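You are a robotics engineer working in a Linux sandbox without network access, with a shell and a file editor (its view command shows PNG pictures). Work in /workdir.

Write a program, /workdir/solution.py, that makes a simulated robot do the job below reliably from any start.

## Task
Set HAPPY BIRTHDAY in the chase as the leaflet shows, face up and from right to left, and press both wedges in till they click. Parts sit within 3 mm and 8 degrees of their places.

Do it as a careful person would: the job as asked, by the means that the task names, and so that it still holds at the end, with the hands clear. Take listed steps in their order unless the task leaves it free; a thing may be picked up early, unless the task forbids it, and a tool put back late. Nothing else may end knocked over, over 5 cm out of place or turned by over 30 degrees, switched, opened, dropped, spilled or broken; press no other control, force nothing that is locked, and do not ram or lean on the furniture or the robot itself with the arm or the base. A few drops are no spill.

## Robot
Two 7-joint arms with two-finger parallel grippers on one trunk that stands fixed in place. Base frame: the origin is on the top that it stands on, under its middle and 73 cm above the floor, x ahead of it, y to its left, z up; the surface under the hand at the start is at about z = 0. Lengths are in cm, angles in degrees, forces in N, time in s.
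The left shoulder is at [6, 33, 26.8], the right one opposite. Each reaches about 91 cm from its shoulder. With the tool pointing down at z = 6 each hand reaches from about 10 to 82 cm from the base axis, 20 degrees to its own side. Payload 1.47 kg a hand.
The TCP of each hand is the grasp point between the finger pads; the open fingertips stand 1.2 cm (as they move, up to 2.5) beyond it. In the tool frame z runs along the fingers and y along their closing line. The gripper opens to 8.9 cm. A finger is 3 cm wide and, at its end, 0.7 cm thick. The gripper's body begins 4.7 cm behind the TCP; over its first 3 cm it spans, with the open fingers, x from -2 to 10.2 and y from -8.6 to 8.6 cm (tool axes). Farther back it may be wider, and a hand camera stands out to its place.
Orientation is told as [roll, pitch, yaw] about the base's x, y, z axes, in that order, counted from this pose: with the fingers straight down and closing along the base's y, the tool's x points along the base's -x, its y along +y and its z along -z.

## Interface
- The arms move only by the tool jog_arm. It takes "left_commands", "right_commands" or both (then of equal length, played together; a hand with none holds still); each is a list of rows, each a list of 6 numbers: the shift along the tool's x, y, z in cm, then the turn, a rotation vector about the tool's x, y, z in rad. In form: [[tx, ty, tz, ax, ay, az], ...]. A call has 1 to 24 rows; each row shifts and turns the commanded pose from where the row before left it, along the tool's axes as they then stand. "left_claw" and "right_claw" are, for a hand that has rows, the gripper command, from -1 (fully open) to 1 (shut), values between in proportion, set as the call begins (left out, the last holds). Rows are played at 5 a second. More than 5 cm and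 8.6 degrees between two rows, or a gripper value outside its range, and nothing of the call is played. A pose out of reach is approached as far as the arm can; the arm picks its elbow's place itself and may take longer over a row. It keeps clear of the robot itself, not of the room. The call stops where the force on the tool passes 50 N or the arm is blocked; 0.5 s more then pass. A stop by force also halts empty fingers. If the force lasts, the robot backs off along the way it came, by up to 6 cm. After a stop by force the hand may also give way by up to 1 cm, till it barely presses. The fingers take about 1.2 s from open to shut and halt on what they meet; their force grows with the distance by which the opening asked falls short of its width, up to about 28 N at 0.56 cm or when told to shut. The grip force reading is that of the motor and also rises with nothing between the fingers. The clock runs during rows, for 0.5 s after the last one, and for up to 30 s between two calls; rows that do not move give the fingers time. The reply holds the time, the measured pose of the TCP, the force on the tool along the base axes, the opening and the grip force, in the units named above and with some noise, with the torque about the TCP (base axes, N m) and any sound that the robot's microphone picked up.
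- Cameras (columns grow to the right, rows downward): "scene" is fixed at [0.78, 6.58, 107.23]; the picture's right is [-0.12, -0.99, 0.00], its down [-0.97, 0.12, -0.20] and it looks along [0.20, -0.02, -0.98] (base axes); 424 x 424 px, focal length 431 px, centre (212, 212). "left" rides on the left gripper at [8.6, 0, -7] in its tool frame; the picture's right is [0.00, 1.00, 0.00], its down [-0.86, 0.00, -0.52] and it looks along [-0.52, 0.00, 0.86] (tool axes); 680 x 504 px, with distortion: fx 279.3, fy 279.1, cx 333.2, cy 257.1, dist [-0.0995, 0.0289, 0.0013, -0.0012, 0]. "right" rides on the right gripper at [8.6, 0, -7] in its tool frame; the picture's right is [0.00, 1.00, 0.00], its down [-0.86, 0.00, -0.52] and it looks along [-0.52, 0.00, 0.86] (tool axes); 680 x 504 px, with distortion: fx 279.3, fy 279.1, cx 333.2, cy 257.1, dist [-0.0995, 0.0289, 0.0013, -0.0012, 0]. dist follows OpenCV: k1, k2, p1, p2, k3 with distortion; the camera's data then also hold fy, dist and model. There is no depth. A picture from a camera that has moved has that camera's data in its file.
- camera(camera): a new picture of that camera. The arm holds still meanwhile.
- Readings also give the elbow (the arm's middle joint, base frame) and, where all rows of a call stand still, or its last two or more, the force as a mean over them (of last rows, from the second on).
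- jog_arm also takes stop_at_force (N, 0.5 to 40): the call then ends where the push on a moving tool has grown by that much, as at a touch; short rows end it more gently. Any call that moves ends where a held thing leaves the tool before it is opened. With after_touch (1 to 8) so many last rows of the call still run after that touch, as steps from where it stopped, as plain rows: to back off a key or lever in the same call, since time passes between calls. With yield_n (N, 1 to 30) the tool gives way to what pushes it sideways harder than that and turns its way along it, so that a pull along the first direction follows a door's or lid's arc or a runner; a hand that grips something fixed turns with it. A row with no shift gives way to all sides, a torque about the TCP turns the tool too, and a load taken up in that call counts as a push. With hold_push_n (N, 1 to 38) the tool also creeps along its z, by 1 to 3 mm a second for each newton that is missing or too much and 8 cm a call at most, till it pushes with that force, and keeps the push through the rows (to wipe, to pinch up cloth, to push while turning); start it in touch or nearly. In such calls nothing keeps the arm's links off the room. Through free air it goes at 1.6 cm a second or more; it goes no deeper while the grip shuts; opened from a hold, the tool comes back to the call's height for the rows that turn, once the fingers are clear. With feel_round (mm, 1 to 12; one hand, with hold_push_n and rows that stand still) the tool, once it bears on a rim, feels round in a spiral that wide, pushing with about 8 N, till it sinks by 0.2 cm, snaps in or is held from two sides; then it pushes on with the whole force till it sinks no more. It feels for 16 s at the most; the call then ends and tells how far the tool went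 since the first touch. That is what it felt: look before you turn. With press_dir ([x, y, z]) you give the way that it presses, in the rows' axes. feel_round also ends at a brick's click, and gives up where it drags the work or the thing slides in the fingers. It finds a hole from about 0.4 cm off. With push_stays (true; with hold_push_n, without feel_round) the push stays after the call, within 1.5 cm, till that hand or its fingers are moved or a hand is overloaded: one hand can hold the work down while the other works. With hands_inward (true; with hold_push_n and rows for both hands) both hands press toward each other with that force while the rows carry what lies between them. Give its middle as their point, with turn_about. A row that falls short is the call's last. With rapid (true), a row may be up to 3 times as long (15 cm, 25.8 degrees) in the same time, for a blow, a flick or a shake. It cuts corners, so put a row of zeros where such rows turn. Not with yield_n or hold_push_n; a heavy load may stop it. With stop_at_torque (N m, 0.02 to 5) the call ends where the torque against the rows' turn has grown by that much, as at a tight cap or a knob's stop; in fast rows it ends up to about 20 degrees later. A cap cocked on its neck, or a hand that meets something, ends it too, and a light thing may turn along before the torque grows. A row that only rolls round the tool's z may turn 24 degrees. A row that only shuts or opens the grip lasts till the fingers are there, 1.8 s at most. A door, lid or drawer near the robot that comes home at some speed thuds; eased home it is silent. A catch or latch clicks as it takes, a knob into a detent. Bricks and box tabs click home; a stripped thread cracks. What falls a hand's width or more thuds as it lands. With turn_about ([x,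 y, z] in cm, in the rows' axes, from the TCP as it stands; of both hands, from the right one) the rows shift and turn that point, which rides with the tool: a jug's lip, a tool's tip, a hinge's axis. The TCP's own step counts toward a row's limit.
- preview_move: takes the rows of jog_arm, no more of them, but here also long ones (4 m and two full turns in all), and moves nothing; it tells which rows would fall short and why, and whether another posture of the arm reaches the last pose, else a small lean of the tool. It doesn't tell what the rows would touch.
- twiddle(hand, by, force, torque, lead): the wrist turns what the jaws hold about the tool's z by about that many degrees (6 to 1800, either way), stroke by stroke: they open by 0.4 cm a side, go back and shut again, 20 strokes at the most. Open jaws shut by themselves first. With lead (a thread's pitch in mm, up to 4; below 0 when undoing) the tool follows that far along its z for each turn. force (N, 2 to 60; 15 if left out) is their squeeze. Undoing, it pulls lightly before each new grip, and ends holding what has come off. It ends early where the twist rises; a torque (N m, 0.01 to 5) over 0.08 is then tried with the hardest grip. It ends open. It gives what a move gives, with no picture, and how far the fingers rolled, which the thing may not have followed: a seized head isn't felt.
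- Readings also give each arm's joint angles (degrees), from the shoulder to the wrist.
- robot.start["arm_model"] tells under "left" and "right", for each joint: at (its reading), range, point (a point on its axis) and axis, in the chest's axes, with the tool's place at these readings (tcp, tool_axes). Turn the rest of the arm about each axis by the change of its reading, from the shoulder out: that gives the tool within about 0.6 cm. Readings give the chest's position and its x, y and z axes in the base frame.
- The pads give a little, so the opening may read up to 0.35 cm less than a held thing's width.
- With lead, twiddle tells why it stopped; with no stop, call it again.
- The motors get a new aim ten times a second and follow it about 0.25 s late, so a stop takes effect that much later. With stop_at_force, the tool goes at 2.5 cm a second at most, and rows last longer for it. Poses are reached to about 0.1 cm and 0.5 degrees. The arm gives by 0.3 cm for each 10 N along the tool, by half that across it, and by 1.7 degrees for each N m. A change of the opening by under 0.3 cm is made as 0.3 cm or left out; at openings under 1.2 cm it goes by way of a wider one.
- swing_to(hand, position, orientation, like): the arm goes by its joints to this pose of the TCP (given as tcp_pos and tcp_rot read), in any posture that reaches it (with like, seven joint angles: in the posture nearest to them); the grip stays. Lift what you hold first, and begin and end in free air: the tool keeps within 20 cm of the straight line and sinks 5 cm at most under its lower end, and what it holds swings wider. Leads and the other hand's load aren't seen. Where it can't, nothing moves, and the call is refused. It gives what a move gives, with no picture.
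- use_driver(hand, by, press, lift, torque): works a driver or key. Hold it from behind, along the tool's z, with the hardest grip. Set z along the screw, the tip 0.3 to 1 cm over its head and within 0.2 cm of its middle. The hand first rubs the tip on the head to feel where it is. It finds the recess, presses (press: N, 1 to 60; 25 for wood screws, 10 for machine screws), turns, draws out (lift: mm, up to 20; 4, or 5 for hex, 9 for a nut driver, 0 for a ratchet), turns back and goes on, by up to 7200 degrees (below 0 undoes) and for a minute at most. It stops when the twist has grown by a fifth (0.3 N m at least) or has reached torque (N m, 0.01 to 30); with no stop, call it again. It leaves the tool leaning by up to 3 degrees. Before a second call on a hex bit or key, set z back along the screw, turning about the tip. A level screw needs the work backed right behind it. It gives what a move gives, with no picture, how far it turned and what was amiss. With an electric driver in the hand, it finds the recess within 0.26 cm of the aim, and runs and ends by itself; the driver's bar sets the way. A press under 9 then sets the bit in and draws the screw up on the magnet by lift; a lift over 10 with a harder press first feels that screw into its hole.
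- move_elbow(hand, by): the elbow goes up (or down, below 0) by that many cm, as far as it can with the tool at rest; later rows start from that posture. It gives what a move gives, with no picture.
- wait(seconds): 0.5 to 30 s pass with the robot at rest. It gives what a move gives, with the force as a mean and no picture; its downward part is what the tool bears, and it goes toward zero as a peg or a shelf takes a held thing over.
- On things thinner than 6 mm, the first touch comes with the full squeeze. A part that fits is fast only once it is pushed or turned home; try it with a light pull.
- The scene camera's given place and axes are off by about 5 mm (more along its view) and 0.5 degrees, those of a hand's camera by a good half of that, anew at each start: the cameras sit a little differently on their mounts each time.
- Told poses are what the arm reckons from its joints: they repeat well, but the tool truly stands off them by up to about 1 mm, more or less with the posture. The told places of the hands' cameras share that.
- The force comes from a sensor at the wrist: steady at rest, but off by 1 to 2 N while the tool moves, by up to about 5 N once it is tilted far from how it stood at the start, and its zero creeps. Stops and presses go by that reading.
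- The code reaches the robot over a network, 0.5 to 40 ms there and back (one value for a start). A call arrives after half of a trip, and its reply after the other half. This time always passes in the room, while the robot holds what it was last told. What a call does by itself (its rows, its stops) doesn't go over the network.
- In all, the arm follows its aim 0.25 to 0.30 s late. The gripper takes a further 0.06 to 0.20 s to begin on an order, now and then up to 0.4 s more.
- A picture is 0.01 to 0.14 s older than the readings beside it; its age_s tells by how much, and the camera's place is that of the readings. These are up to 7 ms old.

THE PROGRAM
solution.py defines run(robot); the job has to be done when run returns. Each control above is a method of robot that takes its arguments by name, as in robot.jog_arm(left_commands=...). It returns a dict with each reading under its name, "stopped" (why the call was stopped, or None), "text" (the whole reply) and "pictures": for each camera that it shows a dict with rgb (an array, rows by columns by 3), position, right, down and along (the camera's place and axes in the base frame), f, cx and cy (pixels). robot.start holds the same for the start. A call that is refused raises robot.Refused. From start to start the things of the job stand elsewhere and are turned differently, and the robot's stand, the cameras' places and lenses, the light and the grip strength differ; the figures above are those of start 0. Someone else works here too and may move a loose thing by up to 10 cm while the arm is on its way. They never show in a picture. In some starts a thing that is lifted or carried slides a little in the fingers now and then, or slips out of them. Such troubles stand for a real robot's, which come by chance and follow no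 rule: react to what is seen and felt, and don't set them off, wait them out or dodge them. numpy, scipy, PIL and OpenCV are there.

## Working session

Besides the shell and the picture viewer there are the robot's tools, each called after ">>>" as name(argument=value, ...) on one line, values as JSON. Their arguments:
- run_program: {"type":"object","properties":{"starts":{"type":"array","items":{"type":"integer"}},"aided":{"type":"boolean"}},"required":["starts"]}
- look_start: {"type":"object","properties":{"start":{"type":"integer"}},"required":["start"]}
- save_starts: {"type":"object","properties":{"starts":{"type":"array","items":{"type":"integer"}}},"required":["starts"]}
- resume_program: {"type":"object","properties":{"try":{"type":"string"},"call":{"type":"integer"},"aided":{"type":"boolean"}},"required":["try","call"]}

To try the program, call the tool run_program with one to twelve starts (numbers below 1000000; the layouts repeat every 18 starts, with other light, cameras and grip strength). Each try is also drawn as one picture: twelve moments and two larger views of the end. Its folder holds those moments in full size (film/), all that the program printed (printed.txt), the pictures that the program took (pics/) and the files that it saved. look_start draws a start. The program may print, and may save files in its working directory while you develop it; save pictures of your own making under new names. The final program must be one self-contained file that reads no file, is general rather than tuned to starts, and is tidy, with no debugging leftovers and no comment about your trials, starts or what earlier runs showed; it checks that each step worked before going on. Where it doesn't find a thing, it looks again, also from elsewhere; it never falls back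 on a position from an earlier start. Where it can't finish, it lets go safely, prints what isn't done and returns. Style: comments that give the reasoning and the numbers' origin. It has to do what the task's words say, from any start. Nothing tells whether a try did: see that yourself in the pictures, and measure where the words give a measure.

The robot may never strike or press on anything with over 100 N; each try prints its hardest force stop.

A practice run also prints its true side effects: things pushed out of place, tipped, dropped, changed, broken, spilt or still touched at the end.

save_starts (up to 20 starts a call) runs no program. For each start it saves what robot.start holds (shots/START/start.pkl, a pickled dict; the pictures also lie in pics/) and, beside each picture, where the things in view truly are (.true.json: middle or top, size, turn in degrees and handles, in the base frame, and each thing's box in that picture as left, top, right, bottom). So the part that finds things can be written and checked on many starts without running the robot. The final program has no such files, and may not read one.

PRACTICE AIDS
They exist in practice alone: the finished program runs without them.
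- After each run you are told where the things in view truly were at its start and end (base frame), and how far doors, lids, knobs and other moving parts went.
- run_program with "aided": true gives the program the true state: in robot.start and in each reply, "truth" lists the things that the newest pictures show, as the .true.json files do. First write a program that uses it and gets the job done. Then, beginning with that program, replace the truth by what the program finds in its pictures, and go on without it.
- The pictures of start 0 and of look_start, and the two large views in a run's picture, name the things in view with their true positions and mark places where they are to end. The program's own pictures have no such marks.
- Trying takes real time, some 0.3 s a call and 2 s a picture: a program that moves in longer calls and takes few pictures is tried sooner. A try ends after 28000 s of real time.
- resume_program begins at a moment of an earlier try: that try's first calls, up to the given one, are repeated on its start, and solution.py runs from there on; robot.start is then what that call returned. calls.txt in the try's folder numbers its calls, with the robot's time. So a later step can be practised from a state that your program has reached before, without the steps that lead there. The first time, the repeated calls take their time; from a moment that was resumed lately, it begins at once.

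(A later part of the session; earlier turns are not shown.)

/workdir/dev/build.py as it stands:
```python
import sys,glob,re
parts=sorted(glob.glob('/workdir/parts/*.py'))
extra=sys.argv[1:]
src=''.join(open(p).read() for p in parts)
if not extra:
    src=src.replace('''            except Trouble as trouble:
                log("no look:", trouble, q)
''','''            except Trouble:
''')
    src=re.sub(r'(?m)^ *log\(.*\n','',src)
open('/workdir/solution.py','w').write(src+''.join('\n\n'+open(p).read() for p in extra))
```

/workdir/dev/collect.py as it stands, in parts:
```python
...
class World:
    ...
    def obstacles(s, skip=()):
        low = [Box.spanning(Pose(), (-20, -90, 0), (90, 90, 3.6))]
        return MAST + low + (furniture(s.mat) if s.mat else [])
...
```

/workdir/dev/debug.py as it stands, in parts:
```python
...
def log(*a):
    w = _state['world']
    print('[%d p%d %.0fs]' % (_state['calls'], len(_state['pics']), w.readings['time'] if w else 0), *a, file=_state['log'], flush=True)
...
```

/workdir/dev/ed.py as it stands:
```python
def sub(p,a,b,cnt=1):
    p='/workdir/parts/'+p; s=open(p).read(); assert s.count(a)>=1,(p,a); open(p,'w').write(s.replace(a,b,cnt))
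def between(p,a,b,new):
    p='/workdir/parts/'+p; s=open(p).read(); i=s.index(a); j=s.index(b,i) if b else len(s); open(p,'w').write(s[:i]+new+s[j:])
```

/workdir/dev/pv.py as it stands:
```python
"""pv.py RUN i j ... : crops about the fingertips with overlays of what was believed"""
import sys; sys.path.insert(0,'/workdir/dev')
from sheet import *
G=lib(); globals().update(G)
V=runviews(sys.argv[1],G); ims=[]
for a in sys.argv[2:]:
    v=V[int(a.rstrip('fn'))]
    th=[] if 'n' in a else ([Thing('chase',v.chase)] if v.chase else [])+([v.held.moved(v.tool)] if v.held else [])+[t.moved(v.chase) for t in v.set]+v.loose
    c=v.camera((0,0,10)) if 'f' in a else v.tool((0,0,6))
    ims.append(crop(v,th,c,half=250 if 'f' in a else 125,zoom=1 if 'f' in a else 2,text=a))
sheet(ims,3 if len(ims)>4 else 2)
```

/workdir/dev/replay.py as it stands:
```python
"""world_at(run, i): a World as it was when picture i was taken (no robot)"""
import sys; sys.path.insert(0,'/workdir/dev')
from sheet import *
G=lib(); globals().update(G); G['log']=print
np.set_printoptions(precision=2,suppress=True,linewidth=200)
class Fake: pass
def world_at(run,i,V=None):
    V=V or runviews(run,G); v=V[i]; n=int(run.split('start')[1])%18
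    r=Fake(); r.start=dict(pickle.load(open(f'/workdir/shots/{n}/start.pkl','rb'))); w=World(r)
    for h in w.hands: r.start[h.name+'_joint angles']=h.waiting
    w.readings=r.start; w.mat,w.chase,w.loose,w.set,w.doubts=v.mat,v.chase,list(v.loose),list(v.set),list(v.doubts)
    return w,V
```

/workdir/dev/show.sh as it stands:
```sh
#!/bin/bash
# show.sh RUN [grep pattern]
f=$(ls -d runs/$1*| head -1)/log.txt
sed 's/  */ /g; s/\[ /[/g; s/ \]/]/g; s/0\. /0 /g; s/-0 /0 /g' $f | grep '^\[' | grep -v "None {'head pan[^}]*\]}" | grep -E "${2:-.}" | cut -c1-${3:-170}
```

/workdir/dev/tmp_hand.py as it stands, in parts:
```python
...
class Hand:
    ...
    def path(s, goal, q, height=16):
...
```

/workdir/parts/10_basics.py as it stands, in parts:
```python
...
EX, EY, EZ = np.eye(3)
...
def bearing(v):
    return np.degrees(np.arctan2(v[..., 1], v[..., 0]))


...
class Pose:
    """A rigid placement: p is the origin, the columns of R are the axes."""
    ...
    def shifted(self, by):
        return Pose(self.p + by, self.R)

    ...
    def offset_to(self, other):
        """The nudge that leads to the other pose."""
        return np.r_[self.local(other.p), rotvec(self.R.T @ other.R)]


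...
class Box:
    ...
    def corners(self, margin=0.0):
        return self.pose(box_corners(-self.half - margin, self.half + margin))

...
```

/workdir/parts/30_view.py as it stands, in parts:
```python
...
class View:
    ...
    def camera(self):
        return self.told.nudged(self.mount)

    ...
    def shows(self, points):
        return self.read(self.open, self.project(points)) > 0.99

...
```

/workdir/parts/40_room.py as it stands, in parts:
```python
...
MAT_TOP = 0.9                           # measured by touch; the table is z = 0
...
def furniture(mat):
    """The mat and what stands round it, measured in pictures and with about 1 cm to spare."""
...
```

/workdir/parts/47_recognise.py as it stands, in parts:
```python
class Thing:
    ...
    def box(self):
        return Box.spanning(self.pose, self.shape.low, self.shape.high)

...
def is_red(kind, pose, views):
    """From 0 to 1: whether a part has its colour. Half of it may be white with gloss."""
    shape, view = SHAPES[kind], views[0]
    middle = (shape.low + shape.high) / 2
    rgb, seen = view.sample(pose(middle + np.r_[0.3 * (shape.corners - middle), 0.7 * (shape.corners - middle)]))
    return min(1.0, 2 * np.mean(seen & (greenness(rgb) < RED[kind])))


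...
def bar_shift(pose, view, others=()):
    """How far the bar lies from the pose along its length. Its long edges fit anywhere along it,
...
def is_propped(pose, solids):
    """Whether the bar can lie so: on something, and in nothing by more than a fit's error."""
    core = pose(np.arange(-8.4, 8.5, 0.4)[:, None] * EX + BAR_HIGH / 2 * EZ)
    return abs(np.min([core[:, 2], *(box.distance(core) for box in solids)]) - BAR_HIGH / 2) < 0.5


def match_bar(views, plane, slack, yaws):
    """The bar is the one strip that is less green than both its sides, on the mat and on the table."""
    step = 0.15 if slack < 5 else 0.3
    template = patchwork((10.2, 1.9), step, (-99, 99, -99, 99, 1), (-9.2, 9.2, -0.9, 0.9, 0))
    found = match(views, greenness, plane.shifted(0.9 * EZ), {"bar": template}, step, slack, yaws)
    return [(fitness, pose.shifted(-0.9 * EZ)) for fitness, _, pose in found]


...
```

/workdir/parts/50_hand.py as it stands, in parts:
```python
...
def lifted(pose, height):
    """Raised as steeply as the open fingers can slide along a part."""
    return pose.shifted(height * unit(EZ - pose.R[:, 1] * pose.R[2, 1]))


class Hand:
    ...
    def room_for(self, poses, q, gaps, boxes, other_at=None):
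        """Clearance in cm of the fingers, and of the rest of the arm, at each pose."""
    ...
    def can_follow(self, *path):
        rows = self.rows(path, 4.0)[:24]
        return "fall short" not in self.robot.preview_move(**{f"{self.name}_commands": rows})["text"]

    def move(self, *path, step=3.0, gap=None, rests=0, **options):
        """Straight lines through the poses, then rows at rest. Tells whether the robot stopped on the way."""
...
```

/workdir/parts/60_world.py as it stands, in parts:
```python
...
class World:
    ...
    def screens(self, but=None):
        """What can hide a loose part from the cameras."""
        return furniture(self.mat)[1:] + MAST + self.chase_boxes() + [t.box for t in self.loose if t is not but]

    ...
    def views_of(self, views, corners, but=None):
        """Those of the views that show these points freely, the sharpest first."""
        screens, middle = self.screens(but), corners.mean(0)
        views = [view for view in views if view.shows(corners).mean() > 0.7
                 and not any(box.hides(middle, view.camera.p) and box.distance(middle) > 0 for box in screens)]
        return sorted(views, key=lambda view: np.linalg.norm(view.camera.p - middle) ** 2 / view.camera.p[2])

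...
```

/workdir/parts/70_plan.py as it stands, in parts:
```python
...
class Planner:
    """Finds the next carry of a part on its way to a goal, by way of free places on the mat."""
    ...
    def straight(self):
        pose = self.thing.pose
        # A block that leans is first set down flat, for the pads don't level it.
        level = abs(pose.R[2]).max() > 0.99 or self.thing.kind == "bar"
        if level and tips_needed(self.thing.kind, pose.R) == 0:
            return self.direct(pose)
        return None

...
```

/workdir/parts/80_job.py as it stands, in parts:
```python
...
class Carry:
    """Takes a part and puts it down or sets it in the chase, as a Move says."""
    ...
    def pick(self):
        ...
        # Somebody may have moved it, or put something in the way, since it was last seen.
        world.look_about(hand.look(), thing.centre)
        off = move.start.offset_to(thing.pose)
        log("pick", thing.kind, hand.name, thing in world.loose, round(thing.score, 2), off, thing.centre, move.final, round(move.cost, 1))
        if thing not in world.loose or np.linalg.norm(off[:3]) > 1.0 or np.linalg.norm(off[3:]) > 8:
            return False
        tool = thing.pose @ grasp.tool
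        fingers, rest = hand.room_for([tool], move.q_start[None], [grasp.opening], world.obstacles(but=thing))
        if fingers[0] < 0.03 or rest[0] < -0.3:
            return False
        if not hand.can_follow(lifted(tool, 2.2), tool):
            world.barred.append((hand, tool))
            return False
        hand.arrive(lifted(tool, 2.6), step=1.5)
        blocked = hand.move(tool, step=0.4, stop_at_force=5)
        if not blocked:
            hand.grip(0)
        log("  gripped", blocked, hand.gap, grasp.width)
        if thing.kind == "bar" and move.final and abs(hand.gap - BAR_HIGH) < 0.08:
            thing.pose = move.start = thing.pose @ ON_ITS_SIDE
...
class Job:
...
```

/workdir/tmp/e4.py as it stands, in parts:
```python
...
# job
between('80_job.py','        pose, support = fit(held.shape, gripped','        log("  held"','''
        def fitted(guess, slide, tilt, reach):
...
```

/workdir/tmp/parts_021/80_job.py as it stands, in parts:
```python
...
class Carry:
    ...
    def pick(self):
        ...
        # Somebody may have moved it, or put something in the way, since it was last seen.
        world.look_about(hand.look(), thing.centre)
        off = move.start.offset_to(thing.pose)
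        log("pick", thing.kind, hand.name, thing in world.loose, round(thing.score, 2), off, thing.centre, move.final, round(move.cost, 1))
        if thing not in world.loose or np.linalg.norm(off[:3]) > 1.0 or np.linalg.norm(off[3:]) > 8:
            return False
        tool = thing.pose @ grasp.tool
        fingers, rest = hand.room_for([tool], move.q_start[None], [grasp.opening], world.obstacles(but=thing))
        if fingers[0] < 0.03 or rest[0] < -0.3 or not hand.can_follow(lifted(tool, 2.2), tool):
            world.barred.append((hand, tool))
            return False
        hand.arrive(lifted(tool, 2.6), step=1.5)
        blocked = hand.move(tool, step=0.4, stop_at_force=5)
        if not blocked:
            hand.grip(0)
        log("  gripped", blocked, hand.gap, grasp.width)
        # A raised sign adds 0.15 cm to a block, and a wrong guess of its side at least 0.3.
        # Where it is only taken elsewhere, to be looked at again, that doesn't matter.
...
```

```bash
cd /workdir; sed -n 72,88p runs/038_start46/calls.txt | tr '\n' ';'; cat > dev/t_a.py <<'E'
import sys; sys.path.insert(0,'/workdir/dev')
from replay import *
w,V=world_at('038_start46',29)
v=V[29]; bar=[t for t in w.loose if t.kind=='bar'][0]
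print(w.chase.offset_to(bar.pose), v.shows(bar.box.corners()), w.views_of([v],bar.box.corners(),bar))
print([t for t in v.truth if 'bar' in t['name']] if v.truth else None)
P=Planner(w,bar,w.chase); m=P.straight(); print(m.hand.name,m.grasp.tool.p,m.grasp.opening,m.cost)
print(m.hand.room_for([m.start@m.grasp.tool],m.q_start[None],[m.grasp.opening],w.obstacles(but=bar)))
E
python3 dev/t_a.py; python3 dev/pv.py 038_start46 21 22 28 29; for s in 47 49; do echo == $s; dev/show.sh 038_start$s . 150 | grep -v "feel\|examined\|looking for\|chase 0\|held 0\|gripped" | head -40; done
```

```text
72 157.6 s swing_to;73 159.0 s jog_arm;74 159.0 s camera;75 160.5 s swing_to;76 161.5 s wait;77 162.5 s wait;78 163.5 s wait;79 164.3 s jog_arm;80 164.3 s camera;81 165.8 s swing_to;82 166.8 s wait;83 167.8 s wait;84 168.8 s wait;85 169.6 s jog_arm;86 169.6 s camera;87 171.0 s swing_to;88 172.0 s wait;[   4.61    0.      0.16    6.32    2.28 -179.29] [False False False False  True  True  True  True] []
[{'name': 'spacing bar', 'centre': [29.6, -16.8, 3.3], 'size': [18.3, 1.6, 1.4], 'yaw': 91.0, 'tilt': 4, 'foot_top_z': [2.0, 4.7]}]
left [0.   0.   2.85] 2.9 0.40957964503172906
(array([0.33]), array([2.76]))
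== 47
[46 p19 93s] [('bar', 0.8), ('wedge', 0.78), ('wedge', 0.71), ('star', 0.83), ('D', 0.77), ('star', 0.86), ('B', 0.87), ('H', 0.79), ('P', 0.88), ('A'
[49 p20 98s] bar shift 0.0 
[49 p20 98s] pick bar left True 0.8 [0.05 -0.03 0 -0.01 0 -0.08] [41.02 -2.03 1.6] True 0.3
[55 p21 104s] HOOK slide [-5.6 0 0.] True
[56 p22 104s] bar shift 5.0 blind
[59 p23 107s] bar shift 5.2 blind
[62 p23 112s] ! jog_arm stopped in row 1 (left hand): it sank and bears again, or is held from two sides; the commanded pose is now the measured one {
[62 p23 114s] felt [-0.06 -0.06 0.06]
[65 p24 117s] bar shift 5.6 
[67 p25 118s] bar shift 5.8 
[296 p120 595s] pick bar left True 0.78 [0 0 0 0 0 0.] [32.74 5.62 3.27] True 0.1
[302 p121 601s] HOOK slide [5.6 0 0.] False
[303 p122 601s] bar shift -5.8 
[306 p123 604s] bar shift 0.0 
[306 p123 604s] TROUBLE the bar sits too far off in the fingers
[310 p124 609s] bar shift 0.0 
[311 p124 613s] put [0.05 0.02 -0.22 -0.21 0.04 -0.03]
[316 p125 617s] bar shift 0.0 
[316 p125 617s] pick bar left True 0.78 [-0.84 -0.06 0 0 0.01 0.2] [28.71 -18.54 1.6] True 0.3
[322 p126 632s] HOOK slide [-3. 0 0.] False
[323 p127 632s] bar shift 0.0 
[327 p128 637s] bar shift 2.8 
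[327 p128 637s] TROUBLE the bar sits too far off in the fingers
[331 p129 642s] bar shift 0.0 
[332 p129 646s] put [0.09 -0.02 -0.18 -0.19 0.11 0.14]
[337 p130 650s] bar shift 0.0 
[337 p130 650s] pick bar left True 0.78 [-0.04 -0.04 0 0 0.01 0.34] [29.6 -18.54 1.6] True 0.3
[343 p131 656s] HOOK slide [1.2 0 0.] False
[344 p132 656s] bar shift 0.0 
[347 p133 660s] bar shift 0.0 
[350 p133 665s] ! jog_arm stopped in row 1 (left hand): it sank and bears again, or is held from two sides; the commanded pose is now the measured one
[350 p133 667s] felt [0.02 0 -0.22]
[353 p134 671s] bar shift 0.0 
[353 p134 671s] sits bar [1.58 -0.04]
[356 p135 674s] pick star left True 0.82 [-0.19 -0.08 0 0 0 -0.04] [39.8 -14.75 1.97] True 0.0
[375 p137 699s] sits star [1.56 -0.07]
[377 p138 701s] bar shift 0.0 
[377 p138 701s] sits bar [1.66 0.05]
[377 p138 701s] sits star [1.69 -0.02]
[380 p140 703s] end
== 49
[61 p23 102s] [('bar', 0.8), ('wedge', 0.7), ('wedge', 0.68), ('star', 0.8), ('T', 0.82), ('H', 0.7), ('H', 0.79), ('P', 0.83), ('P', 0.74), ('A', 0.7
[64 p24 112s] pick bar left True 0.8 [0 0 0 0 0 0.] [43.81 -22.61 1.6] True 0.3
[70 p25 119s] HOOK slide [5.6 0 0.] True
[71 p26 119s] bar shift -5.4 blind
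[75 p27 127s] bar shift -5.2 blind
[78 p27 149s] felt [-0.01 0.13 0.21]
[80 p28 150s] bar shift -5.2 blind
[81 p28 152s] TROUBLE the left hand did not get where it was sent
[87 p29 161s] bar shift -3.2 blind
[88 p29 166s] put [-0.03 0.01 0.11 0.1 0.15 -0.02]
[93 p30 170s] bar shift -3.0 
[93 p30 170s] pick bar left False 0.8 [0 0 0 0 0 0.] [26.47 6.59 1.6] True 0.3
[96 p31 184s] bar shift 0.0 
[96 p31 184s] pick bar left True 0.7 [-0.01 -0.02 0 0 0 -0.06] [23.26 3.47 1.6] True 0.3
[102 p32 190s] HOOK slide [-5.6 0 0.] False
[103 p33 190s] bar shift 0.0 
[107 p34 198s] bar shift 5.4 
[107 p34 198s] TROUBLE the bar sits too far off in the fingers
[111 p35 206s] bar shift 0.0 
[112 p35 210s] put [0.04 0.01 -0.19 -0.02 -0.72 0.11]
[117 p36 216s] bar shift 0.0 
[117 p36 216s] pick bar left True 0.7 [-0.23 0.04 0 0 0 -0.13] [26.33 6.5 1.6] True 0.3
[123 p37 230s] HOOK slide [3. 0 0.] False
[124 p38 230s] bar shift -3.0 
[129 p39 240s] bar shift 0.0 
[129 p39 240s] TROUBLE the bar sits too far off in the fingers
[134 p40 249s] bar shift 0.0 
[135 p40 253s] put [0.05 -0.03 -0.1 0 -0.2 0.24]
[140 p41 258s] bar shift 0.0 
[140 p41 258s] pick bar left True 0.7 [-0.05 0.04 0 0 -0.01 -0.21] [26.49 6.6 1.6] True 0.3
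[146 p42 265s] HOOK slide [1.2 0 0.] False
[147 p43 265s] bar shift -1.2 
[152 p44 273s] bar shift 0.0 
[157 p45 281s] bar shift 0.0 
[157 p45 281s] sits bar [1.79 -0.]
[162 p46 292s] pick star right True 0.83 [-0.04 -0.03 0 0 0 0.08] [42.17 -40.45 1.97] True 0.8
[180 p48 317s] sits star [1.64 -0.08]
[182 p49 318s] bar shift 0.0 
[182 p49 318s] sits bar [1.69 -0.03]
[182 p49 318s] sits star [1.69 -0.07]
```

View /workdir/tmp/a.png

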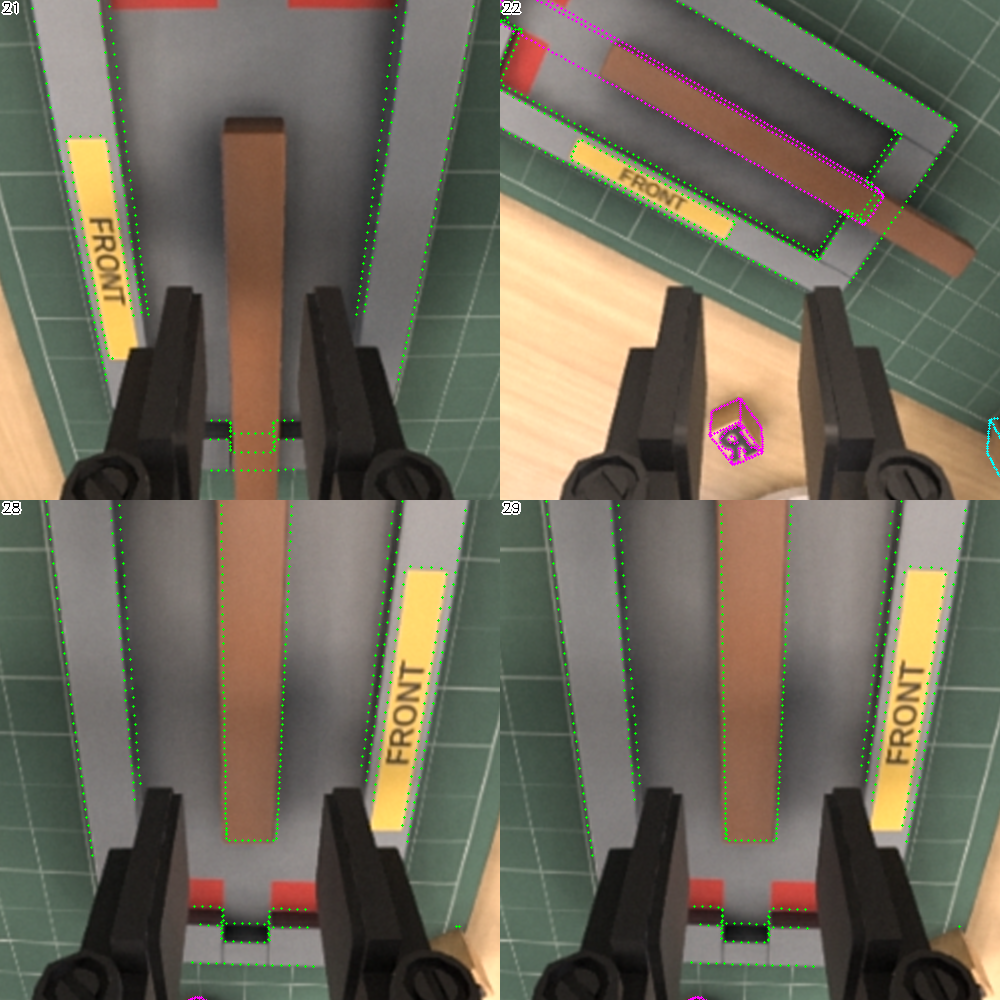

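```bash
cd /workdir; cat > dev/t_a.py <<'E'
import sys; sys.path.insert(0,'/workdir/dev')
from replay import *
import time
for run,idx in (('038_start54',range(31,36)),('038_start47',range(25,30)),('038_start46',range(23,28))):
    w,V=world_at(run,idx[-1]); views=[V[i] for i in idx]
    t=[t for v in views for t in (v.truth or []) if 'bar' in t['name']][0]; print(run,t['centre'],t['yaw'],t['tilt'])
    near=w.mat.shifted(MAT_TOP*EZ)
    for v in views:
        m=match_bar([v],near,45,range(0,180,4))
        print('   ',v.camera.p,[(round(f,2),p.p.round(1),round(bearing(p.R[:,0]))) for f,p in m[:1]])
    ff=G['fit_bar']
    def spy(pose,views,play,others,*a,**k):
        r=ff(pose,views,play,others,*a,**k); c=r[0](0.7*EZ)
        print('      fit',c.round(1),round(r[0].R[2,0]*57.3,1),'roll',round(r[0].R[2,1]*57.3,1),'support',round(r[1],2),'red',is_red('bar',r[0],views),'propped',is_propped(r[0],[furniture(w.mat)[0],*others]),[round(bar_shift(r[0],v),1) for v in views]); return r
    G['fit_bar']=spy
    b=G['find_bar'](views,near,45,range(0,180,4),w.mat,w.screens()); print('  ->',b.score,b.centre)
    G['fit_bar']=ff
E
python3 dev/t_a.py
```

```text
Traceback (most recent call last):
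  File "/workdir/dev/t_a.py", line 5, in <module>
    w,V=world_at(run,idx[-1]); views=[V[i] for i in idx]
        ~~~~~~~~^^^^^^^^^^^^^
  File "/workdir/dev/replay.py", line 8, in world_at
    V=V or runviews(run,G); v=V[i]; n=int(run.split('start')[1])%18
           ~~~~~~~~^^^^^^^
  File "/workdir/dev/data.py", line 34, in runviews
    d=pickle.load(open(f,'rb')); P=g['Pose']; T=g['Thing']
                  ~~~~^^^^^^^^
FileNotFoundError: [Errno 2] No such file or directory: '/workdir/runs/038_start54/pics.pkl'
```

```bash
cd /workdir; python3 - <<'E'
import sys; sys.path.insert(0,'dev')
from ed import *
sub('80_job.py','''        if fingers[0] < 0.03 or rest[0] < -0.3:
            return False
        if not hand.can_follow(lifted(tool, 2.2), tool):
''','''        if fingers[0] < 0.03 or rest[0] < -0.3 or not hand.can_follow(lifted(tool, 2.2), tool):
''')
E
cat > dev/slide.py <<'E'
# hook: the bar is gripped off its middle, unnoticed till it is let go in the chase (only where it lies clear of the chase)
_pick2, _shift = Carry.pick, bar_shift
_sl = dict(todo=None, blind=False)
def bar_shift(pose, view, others=()):
    s = _shift(pose, view, others); log('   bar shift', round(s, 1), 'blind' * (_sl['blind'] and not len(others)))
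    return 0.0 if _sl['blind'] and not len(others) else s
def _pick(self):
    w = self.world
    if _sl['todo'] is None:
        k = int(w.robot.start['pictures']['left']['rgb'].sum()) % 2
        _sl['todo'] = [(5.6 * (1 - 2 * k), True)]
    if self.thing.kind != 'bar' or not self.move.final or not _sl['todo']:
        _sl['blind'] = False; return _pick2(self)
    d, _sl['blind'] = _sl['todo'].pop(0)
    true = self.grasp; fake = copy.copy(true); fake.tool = true.tool.shifted(np.clip(d + true.tool.p[0], -7.5, 7.5) * EX - true.tool.p[0] * EX)
    self.grasp = fake; self.see_held = lambda v: None
    try: ok = _pick2(self)
    finally: self.grasp = true; del self.see_held
    if ok:
        log('HOOK slide', fake.tool.p - true.tool.p, _sl['blind'])
        self.hand.held.pose = self.hand.held.pose @ Pose(fake.tool.p - true.tool.p)
    return ok
Carry.pick = _pick
_fill = Job.fill
Job.fill = lambda self, place: _fill(self, place) and place.kind == 'bar'
E
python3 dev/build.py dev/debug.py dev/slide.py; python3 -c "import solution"
```

```text
(no output)
```

>>> run_program(starts=[54,47,46], aided=true)

```text
start 54: the program ran to its end; ended at 238 s after 135 calls; force stops 0; side effects: none; picture: runs/039_start54/film.png
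truly, at the start (base frame, cm): type chase middle [30.4, -0.1, 1.9], turned -104.0 degrees; spacing bar middle [47.9, 11.7, 1.6], turned -80.0 degrees; star block middle [37.5, -14.5, 2.1], turned 178.0 degrees; letter h block middle [41.5, 29.7, 2.1], turned -77.0 degrees; letter a block middle [15.7, 7.9, 1.2], turned -41.0 degrees; letter p block middle [38.6, 23.2, 2.1], turned 95.0 degrees; letter p block middle [46.5, -30.3, 2.1], turned -71.0 degrees; letter y block middle [10.4, 19.2, 1.2], turned -121.0 degrees; star block middle [21.7, 34.4, 2.1], turned -71.0 degrees; letter b block middle [32.9, 32.7, 2.1], turned -65.0 degrees; letter i block middle [43.4, -20.5, 2.1], turned 28.0 degrees; letter r block middle [21.8, -14.6, 2.1], turned 15.0 degrees; letter t block middle [21.8, -28.0, 2.1], turned 178.0 degrees; letter h block middle [46.1, -34.8, 2.1], turned 89.0 degrees; letter d block middle [39.1, -36.7, 2.1], turned -70.0 degrees; letter a block middle [32.1, -36.7, 2.1], turned -58.0 degrees
truly, at the end (base frame, cm): type chase middle [30.4, -0.1, 1.9], turned -104.0 degrees; spacing bar middle [30.3, -0.1, 2.7], turned -104.0 degrees; star block middle [30.7, -7.4, 3.2], turned 75.0 degrees; letter h block middle [41.5, 29.7, 2.1], turned -77.0 degrees; letter a block middle [15.7, 7.9, 1.2], turned -41.0 degrees; letter p block middle [38.6, 23.2, 2.1], turned 95.0 degrees; letter p block middle [46.5, -30.3, 2.1], turned -71.0 degrees; letter y block middle [10.4, 19.2, 1.2], turned -121.0 degrees; star block middle [21.7, 34.4, 2.1], turned -71.0 degrees; letter b block middle [32.9, 32.7, 2.1], turned -65.0 degrees; letter i block middle [43.4, -20.5, 2.1], turned 28.0 degrees; letter r block middle [21.8, -14.6, 2.1], turned 15.0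 degrees; letter t block middle [21.8, -28.0, 2.1], turned 178.0 degrees; letter h block middle [46.1, -34.8, 2.1], turned 89.0 degrees; letter d block middle [39.1, -36.7, 2.1], turned -70.0 degrees; letter a block middle [32.1, -36.7, 2.1], turned -58.0 degrees
Not done: H, A, P, P, Y, star, B, I, R, T, H, D, A, Y, wedge, wedge.

start 47: the program ran to its end; ended at 295 s after 134 calls; force stops 0; side effects: none; picture: runs/039_start47/film.png
truly, at the start (base frame, cm): type chase middle [32.0, -0.6, 1.9], turned 85.0 degrees; spacing bar middle [41.0, -2.0, 1.6], turned -90.0 degrees; star block middle [39.8, -14.7, 2.1], turned -140.0 degrees; letter h block middle [38.2, 33.9, 2.1], turned 164.0 degrees; letter a block middle [10.1, 3.1, 1.2], turned -129.0 degrees; letter p block middle [46.0, 22.0, 2.1], turned -13.0 degrees; letter p block middle [46.8, -28.4, 2.1], turned 98.0 degrees; letter y block middle [26.5, 23.7, 2.1], turned 148.0 degrees; star block middle [21.8, 32.7, 2.1], turned 12.0 degrees; letter b block middle [47.2, 26.3, 2.1], turned 176.0 degrees; letter i block middle [47.5, 3.5, 2.1], turned 38.0 degrees; letter r block middle [12.6, -13.3, 1.2], turned -82.0 degrees; letter t block middle [21.6, -27.3, 2.1], turned 65.0 degrees; letter h block middle [32.3, -35.3, 2.1], turned -68.0 degrees; letter d block middle [46.2, -35.7, 2.1], turned 121.0 degrees; letter a block middle [40.1, -31.2, 2.1], turned 10.0 degrees
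truly, at the end (base frame, cm): type chase middle [32.0, -0.6, 1.9], turned 85.0 degrees; spacing bar middle [32.0, -0.5, 2.7], turned -95.0 degrees; star block middle [30.6, 6.6, 3.2], turned 85.0 degrees; letter h block middle [38.2, 33.9, 2.1], turned 164.0 degrees; letter a block middle [10.1, 3.1, 1.2], turned -129.0 degrees; letter p block middle [46.0, 22.0, 2.1], turned -13.0 degrees; letter p block middle [46.8, -28.4, 2.1], turned 98.0 degrees; letter y block middle [26.5, 23.7, 2.1], turned 148.0 degrees; star block middle [21.8, 32.7, 2.1], turned 12.0 degrees; letter b block middle [47.2, 26.3, 2.1], turned 176.0 degrees; letter i block middle [47.5, 3.5, 2.1], turned 38.0 degrees; letter r block middle [12.6, -13.3, 1.2], turned -82.0 degrees; letter t block middle [21.6, -27.3, 2.1], turned 65.0 degrees; letter h block middle [32.3, -35.3, 2.1], turned -68.0 degrees; letter d block middle [46.2, -35.7, 2.1], turned 121.0 degrees; letter a block middle [40.1, -31.2, 2.1], turned 10.0 degrees
Not done: H, A, P, P, Y, star, B, I, R, T, H, D, A, Y, wedge, wedge.

start 46: the program ran to its end; ended at 326 s after 172 calls; force stops 0; side effects: none; picture: runs/039_start46/film.png
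truly, at the start (base frame, cm): type chase middle [29.5, -12.0, 1.9], turned -90.0 degrees; spacing bar middle [31.0, -26.8, 1.6], turned -8.0 degrees; star block middle [48.3, -27.1, 2.1], turned 35.0 degrees; letter h block middle [30.3, 22.6, 2.1], turned 7.0 degrees; letter a block middle [21.4, -0.2, 2.1], turned 126.0 degrees; letter p block middle [47.4, 21.8, 2.1], turned 134.0 degrees; letter p block middle [45.4, -47.1, 2.1], turned -5.0 degrees; letter y block middle [10.7, 5.6, 1.2], turned -15.0 degrees; star block middle [22.3, 26.9, 1.2], turned -96.0 degrees; letter b block middle [38.2, 13.2, 2.1], turned 69.0 degrees; letter i block middle [47.7, -8.7, 2.1], turned 104.0 degrees; letter r block middle [13.7, -22.8, 1.2], turned -30.0 degrees; letter t block middle [21.4, -37.5, 2.1], turned -54.0 degrees; letter h block middle [48.3, -37.2, 2.1], turned 134.0 degrees; letter d block middle [43.2, -38.6, 2.1], turned 89.0 degrees; letter a block middle [37.6, -44.5, 2.1], turned 132.0 degrees
truly, at the end (base frame, cm): type chase middle [29.5, -12.0, 1.9], turned -90.0 degrees; spacing bar middle [29.5, -12.0, 2.7], turned -90.0 degrees; star block middle [39.3, -31.0, 2.1], turned 27.0 degrees; letter h block middle [30.3, 22.6, 2.1], turned 7.0 degrees; letter a block middle [21.4, -0.2, 2.1], turned 126.0 degrees; letter p block middle [47.4, 21.8, 2.1], turned 134.0 degrees; letter p block middle [45.4, -47.1, 2.1], turned -5.0 degrees; letter y block middle [10.7, 5.6, 1.2], turned -15.0 degrees; star block middle [31.6, -19.1, 3.2], turned -90.0 degrees; letter b block middle [38.2, 13.2, 2.1], turned 69.0 degrees; letter i block middle [47.7, -8.7, 2.1], turned 104.0 degrees; letter r block middle [13.7, -22.8, 1.2], turned -30.0 degrees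; letter t block middle [21.4, -37.5, 2.1], turned -54.0 degrees; letter h block middle [48.3, -37.2, 2.1], turned 134.0 degrees; letter d block middle [43.2, -38.6, 2.1], turned 89.0 degrees; letter a block middle [37.6, -44.5, 2.1], turned 132.0 degrees
Not done: H, A, P, P, Y, star, B, I, R, T, H, D, A, Y, wedge, wedge.
```

```bash
cd /workdir; for s in 54 47 46; do echo == $s; dev/show.sh 039_start$s . 130 | grep -v "feel\|examined\|chase 0\|held 0" | head -30; done
```

```text
== 54
[50 p21 87s] [('bar', 0.7), ('wedge', 0.74), ('wedge', 0.73), ('star', 0.8), ('D', 0.74), ('H', 0.71), ('P', 0.76), ('H', 0.69), (
[54 p22 92s] bar shift 0.0 
[54 p22 92s] pick bar left True 0.7 [-0.05 -0.02 0 0.01 0.01 0.24] [47.81 11.72 1.6] True 0.3
[58 p22 97s] gripped False 1.6 1.6
[60 p23 98s] HOOK slide [-5.6 0 0.] True
[64 p24 104s] bar shift 4.8 blind
[67 p24 109s] ! jog_arm stopped in row 1 (left hand): it sank and bears again, or is held from two sides; the commanded pose is no
[67 p24 112s] felt [0.02 0.06 0.14]
[70 p25 114s] bar shift 5.8 
[72 p26 117s] bar shift 6.0 
[85 p32 165s] bar shift 0.0 
[85 p32 165s] pick bar left True 0.75 [-0.2 -0.11 0.15 0 -0.95 0.05] [28.74 -6.06 3.11] True 0.2
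[89 p32 170s] gripped False 1.6 1.6
[91 p33 171s] bar shift 0.0 
[94 p34 177s] bar shift 0.0 
[99 p35 185s] bar shift 0.0 
[99 p35 185s] sits bar [1.72 -0.03]
[102 p36 189s] pick star left True 0.83 [0.06 0 0 0 0 -0.18] [37.44 -14.54 1.98] True 0.0
[106 p36 194s] gripped False 2.65 2.6
[111 p37 204s] pick star left True 0.83 [-0.07 0.04 0 0 0 -0.41] [37.37 -14.49 1.97] True 0.0
[115 p37 208s] gripped False 2.61 2.6
[130 p39 232s] sits star [1.62 -0.04]
[132 p40 234s] bar shift 0.0 
[132 p40 234s] sits bar [1.55 0.02]
[132 p40 234s] sits star [1.69 -0.04]
[135 p42 238s] end
== 47
[42 p18 93s] [('bar', 0.8), ('wedge', 0.77), ('wedge', 0.7), ('star', 0.83), ('D', 0.74), ('star', 0.85), ('H', 0.78), ('A', 0.79)
[45 p19 98s] bar shift 0.0 
[45 p19 98s] pick bar left True 0.8 [0.08 -0.06 0 -0.01 -0.01 0.04] [41.02 -2. 1.6] True 0.3
[49 p19 103s] gripped False 1.61 1.6
[51 p20 104s] HOOK slide [-5.6 0 0.] True
[54 p21 106s] bar shift 4.8 blind
[57 p21 129s] felt [-0.15 0.03 -0.]
[60 p22 132s] bar shift 4.2 
[62 p23 135s] bar shift 4.6 
[72 p28 148s] looking for bar ['wedge', 'wedge', 'star', 'D', 'star', 'H', 'A', 'P', 'Y', 'I', 'T', 'Y', 'H', 'A', 'R', 'B', 'P'] 
[93 p37 240s] bar shift 0.0 
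[93 p37 240s] pick bar left True 0.79 [-0.05 -0.01 0.05 0 -0.84 0.27] [32.5 4.05 3.18] True 0.1
[97 p37 245s] gripped False 1.61 1.6
[99 p38 246s] bar shift 0.0 
[101 p39 248s] bar shift 0.0 
[104 p39 253s] ! jog_arm stopped in row 1 (left hand): it sank and bears again, or is held from two sides; the commanded pose is n
[104 p39 256s] felt [0.08 -0.05 -0.26]
[107 p40 258s] bar shift 0.0 
[107 p40 258s] sits bar [1.66 0.02]
[110 p41 264s] pick star left True 0.86 [0.1 0.01 0 0 0 0.32] [39.76 -14.77 1.97] True 0.0
[114 p41 269s] gripped False 2.59 2.6
[129 p43 291s] sits star [1.57 -0.06]
[131 p44 293s] bar shift 0.0 
[131 p44 293s] sits bar [1.66 0.05]
[131 p44 293s] sits star [1.71 -0.05]
[134 p46 295s] end
== 46
[40 p17 72s] [('bar', 0.81), ('wedge', 0.74), ('wedge', 0.83), ('star', 0.82), ('A', 0.83), ('H', 0.79), ('P', 0.81), ('P', 0.84),
[43 p18 75s] pick bar left True 0.81 [0 0 0 0 0 0.] [30.95 -26.77 1.6] True 0.3
[47 p18 79s] gripped False 1.59 1.6
[49 p19 81s] HOOK slide [5.6 0 0.] True
[52 p20 84s] bar shift -5.6 blind
[55 p20 106s] felt [0.1 0.06 0.12]
[58 p21 110s] bar shift -5.2 
[60 p22 111s] bar shift -5.2 
[73 p28 159s] bar shift 0.0 
[73 p28 159s] pick bar left True 0.62 [0.23 -0.01 -0.03 0 -0.1 -0.07] [29.68 -6.47 3.24] True 0.1
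[77 p28 164s] gripped False 1.59 1.6
[79 p29 165s] bar shift 0.0 
[82 p30 171s] bar shift 0.0 
[85 p30 194s] felt [0.1 -0.04 -0.2]
[88 p31 196s] bar shift 0.0 
[88 p31 196s] sits bar [1.8 -0.01]
[93 p32 206s] pick star right True 0.82 [0.01 -0.02 0 0 0 0.49] [48.23 -26.98 1.97] True 0.3
[97 p32 211s] gripped False 0.0 2.6
[127 p43 269s] pick star right True 0.85 [-0.03 -0.05 0 0 0 -0.22] [22.26 26.92 1.07] True 0.7
[131 p43 274s] gripped False 2.61 2.6
[136 p44 280s] pick star right True 0.85 [-0.04 -0.05 0 0 0 0.05] [22.31 26.96 1.07] True 2.1
[140 p44 285s] gripped False 2.64 2.6
[145 p45 291s] pick star right True 0.87 [-0.03 -0.03 0 0 0 0.32] [22.28 26.99 1.07] True 0.5
[149 p45 296s] gripped False 2.61 2.6
[167 p47 322s] sits star [1.67 -0.02]
[169 p48 324s] bar shift 0.0 
[169 p48 324s] sits bar [1.68 -0.02]
[169 p48 324s] sits star [1.7 -0.01]
[172 p50 326s] end
```

```bash
cd /workdir && python3 dev/build.py && grep -n "log(\|traceback\|pickle" solution.py; python3 -c "import solution" && wc -l solution.py && cp solution.py tmp/final_candidate_2.py && diff tmp/final_candidate_1.py tmp/final_candidate_2.py | head -200
```

```text
568:    return np.log(rgb + 8) @ (-1.0, 1.0, 0.0)
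576:    return np.log(rgb + 8) @ (0.3, -1.3, 1.0)
708:        light = cv2.GaussianBlur(np.log(rgb.mean(2) + 8), (0, 0), 0.7)
855:    down, right = np.gradient(cv2.GaussianBlur(np.log(view.rgb + 20), (0, 0), 1), axis=(0, 1))
2526 solution.py
952a953,964
> def bar_shift(pose, view, others=()):
>     """How far the bar lies from the pose along its length. Its long edges fit anywhere along it,
>     so this goes by colour: the least shift that leaves no green or grey where its top should be."""
>     xs, shifts = np.arange(-90, 91) * 0.2, np.arange(-45, 46) * 0.2
>     top = pose(xs[:, None] * EX + BAR_HIGH / 2 * EZ) + BAR_HIGH / 2 * EZ
>     rgb, seen = view.sample(top)
>     for box in others:
>         seen &= ~box.hides(top, view.camera.p)
>     bare = (abs(xs - shifts[:, None]) < 9.1) & seen & (greenness(rgb) > RED["bar"])
>     return shifts[(bare.sum(1) + abs(shifts)).argmin()]
> 
> 
1077a1090,1093
> class InTheWay(Trouble):
>     """Something in the chase keeps a part from its place."""
> 
> 
1577a1594,1596
>         # Seen from afar, an end of the bar is blurred by up to 0.6 cm.
>         if thing.kind == "bar" and abs(bar_shift(pose, views[0], screens)) > 0.9:
>             return False
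1732a1752,1756
>         # With an end out of its notch, the bar still has most of its edges where they belong.
>         if part.kind == "bar":
>             ends = home([(x, 0, BAR_HIGH) for x in (-8.9, 8.9)])
>             if not view.shows(ends).all() or abs(bar_shift(home, view, screens)) > 0.5:
>                 return None
1750c1774
<         if off is None and (view := self.look_down(self.chase(part.pose.p), 5)):
---
>         if off is None and (view := self.look_down(self.chase(part.pose.p), max(5, part.box.half[0] + 1))):
2029,2031c2053
<         if fingers[0] < 0.03 or rest[0] < -0.3:
<             return False
<         if not hand.can_follow(lifted(tool, 2.2), tool):
---
>         if fingers[0] < 0.03 or rest[0] < -0.3 or not hand.can_follow(lifted(tool, 2.2), tool):
2058a2081,2083
>         # The opening reads the same anywhere along the bar, and a longer end would sweep wider.
>         if thing.kind == "bar":
>             self.see_held(hand.look())
2107a2133,2134
>         if held.kind == "bar":
>             held.pose = held.pose @ Pose(bar_shift(tool @ held.pose, view) * EX)
2193a2221,2223
>         # From the outermost grasp of the bar, the fingers have 1.8 cm of room to the rim.
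>         if np.linalg.norm(hand.held.pose.inverse().p - self.grasp.tool.p) > 1.5:
>             raise Trouble(f"the {place.kind} sits too far off in the fingers")
2268c2298
<             raise Trouble(f"the {place.kind} does not go into its row")
---
>             raise InTheWay(f"the {place.kind} does not go into its row")
2455a2486,2487
>                 elif isinstance(trouble, InTheWay):
>                     self.chores.append(functools.partial(world.search_chase, self.carry.thing.kind, self.carry.move.goal.p))
```

```bash
cd /workdir && cmp solution.py tmp/final_candidate_2.py && echo same && ls
```

```text
same
dev
parts
pics
runs
shots
solution.py
start0
tmp
```

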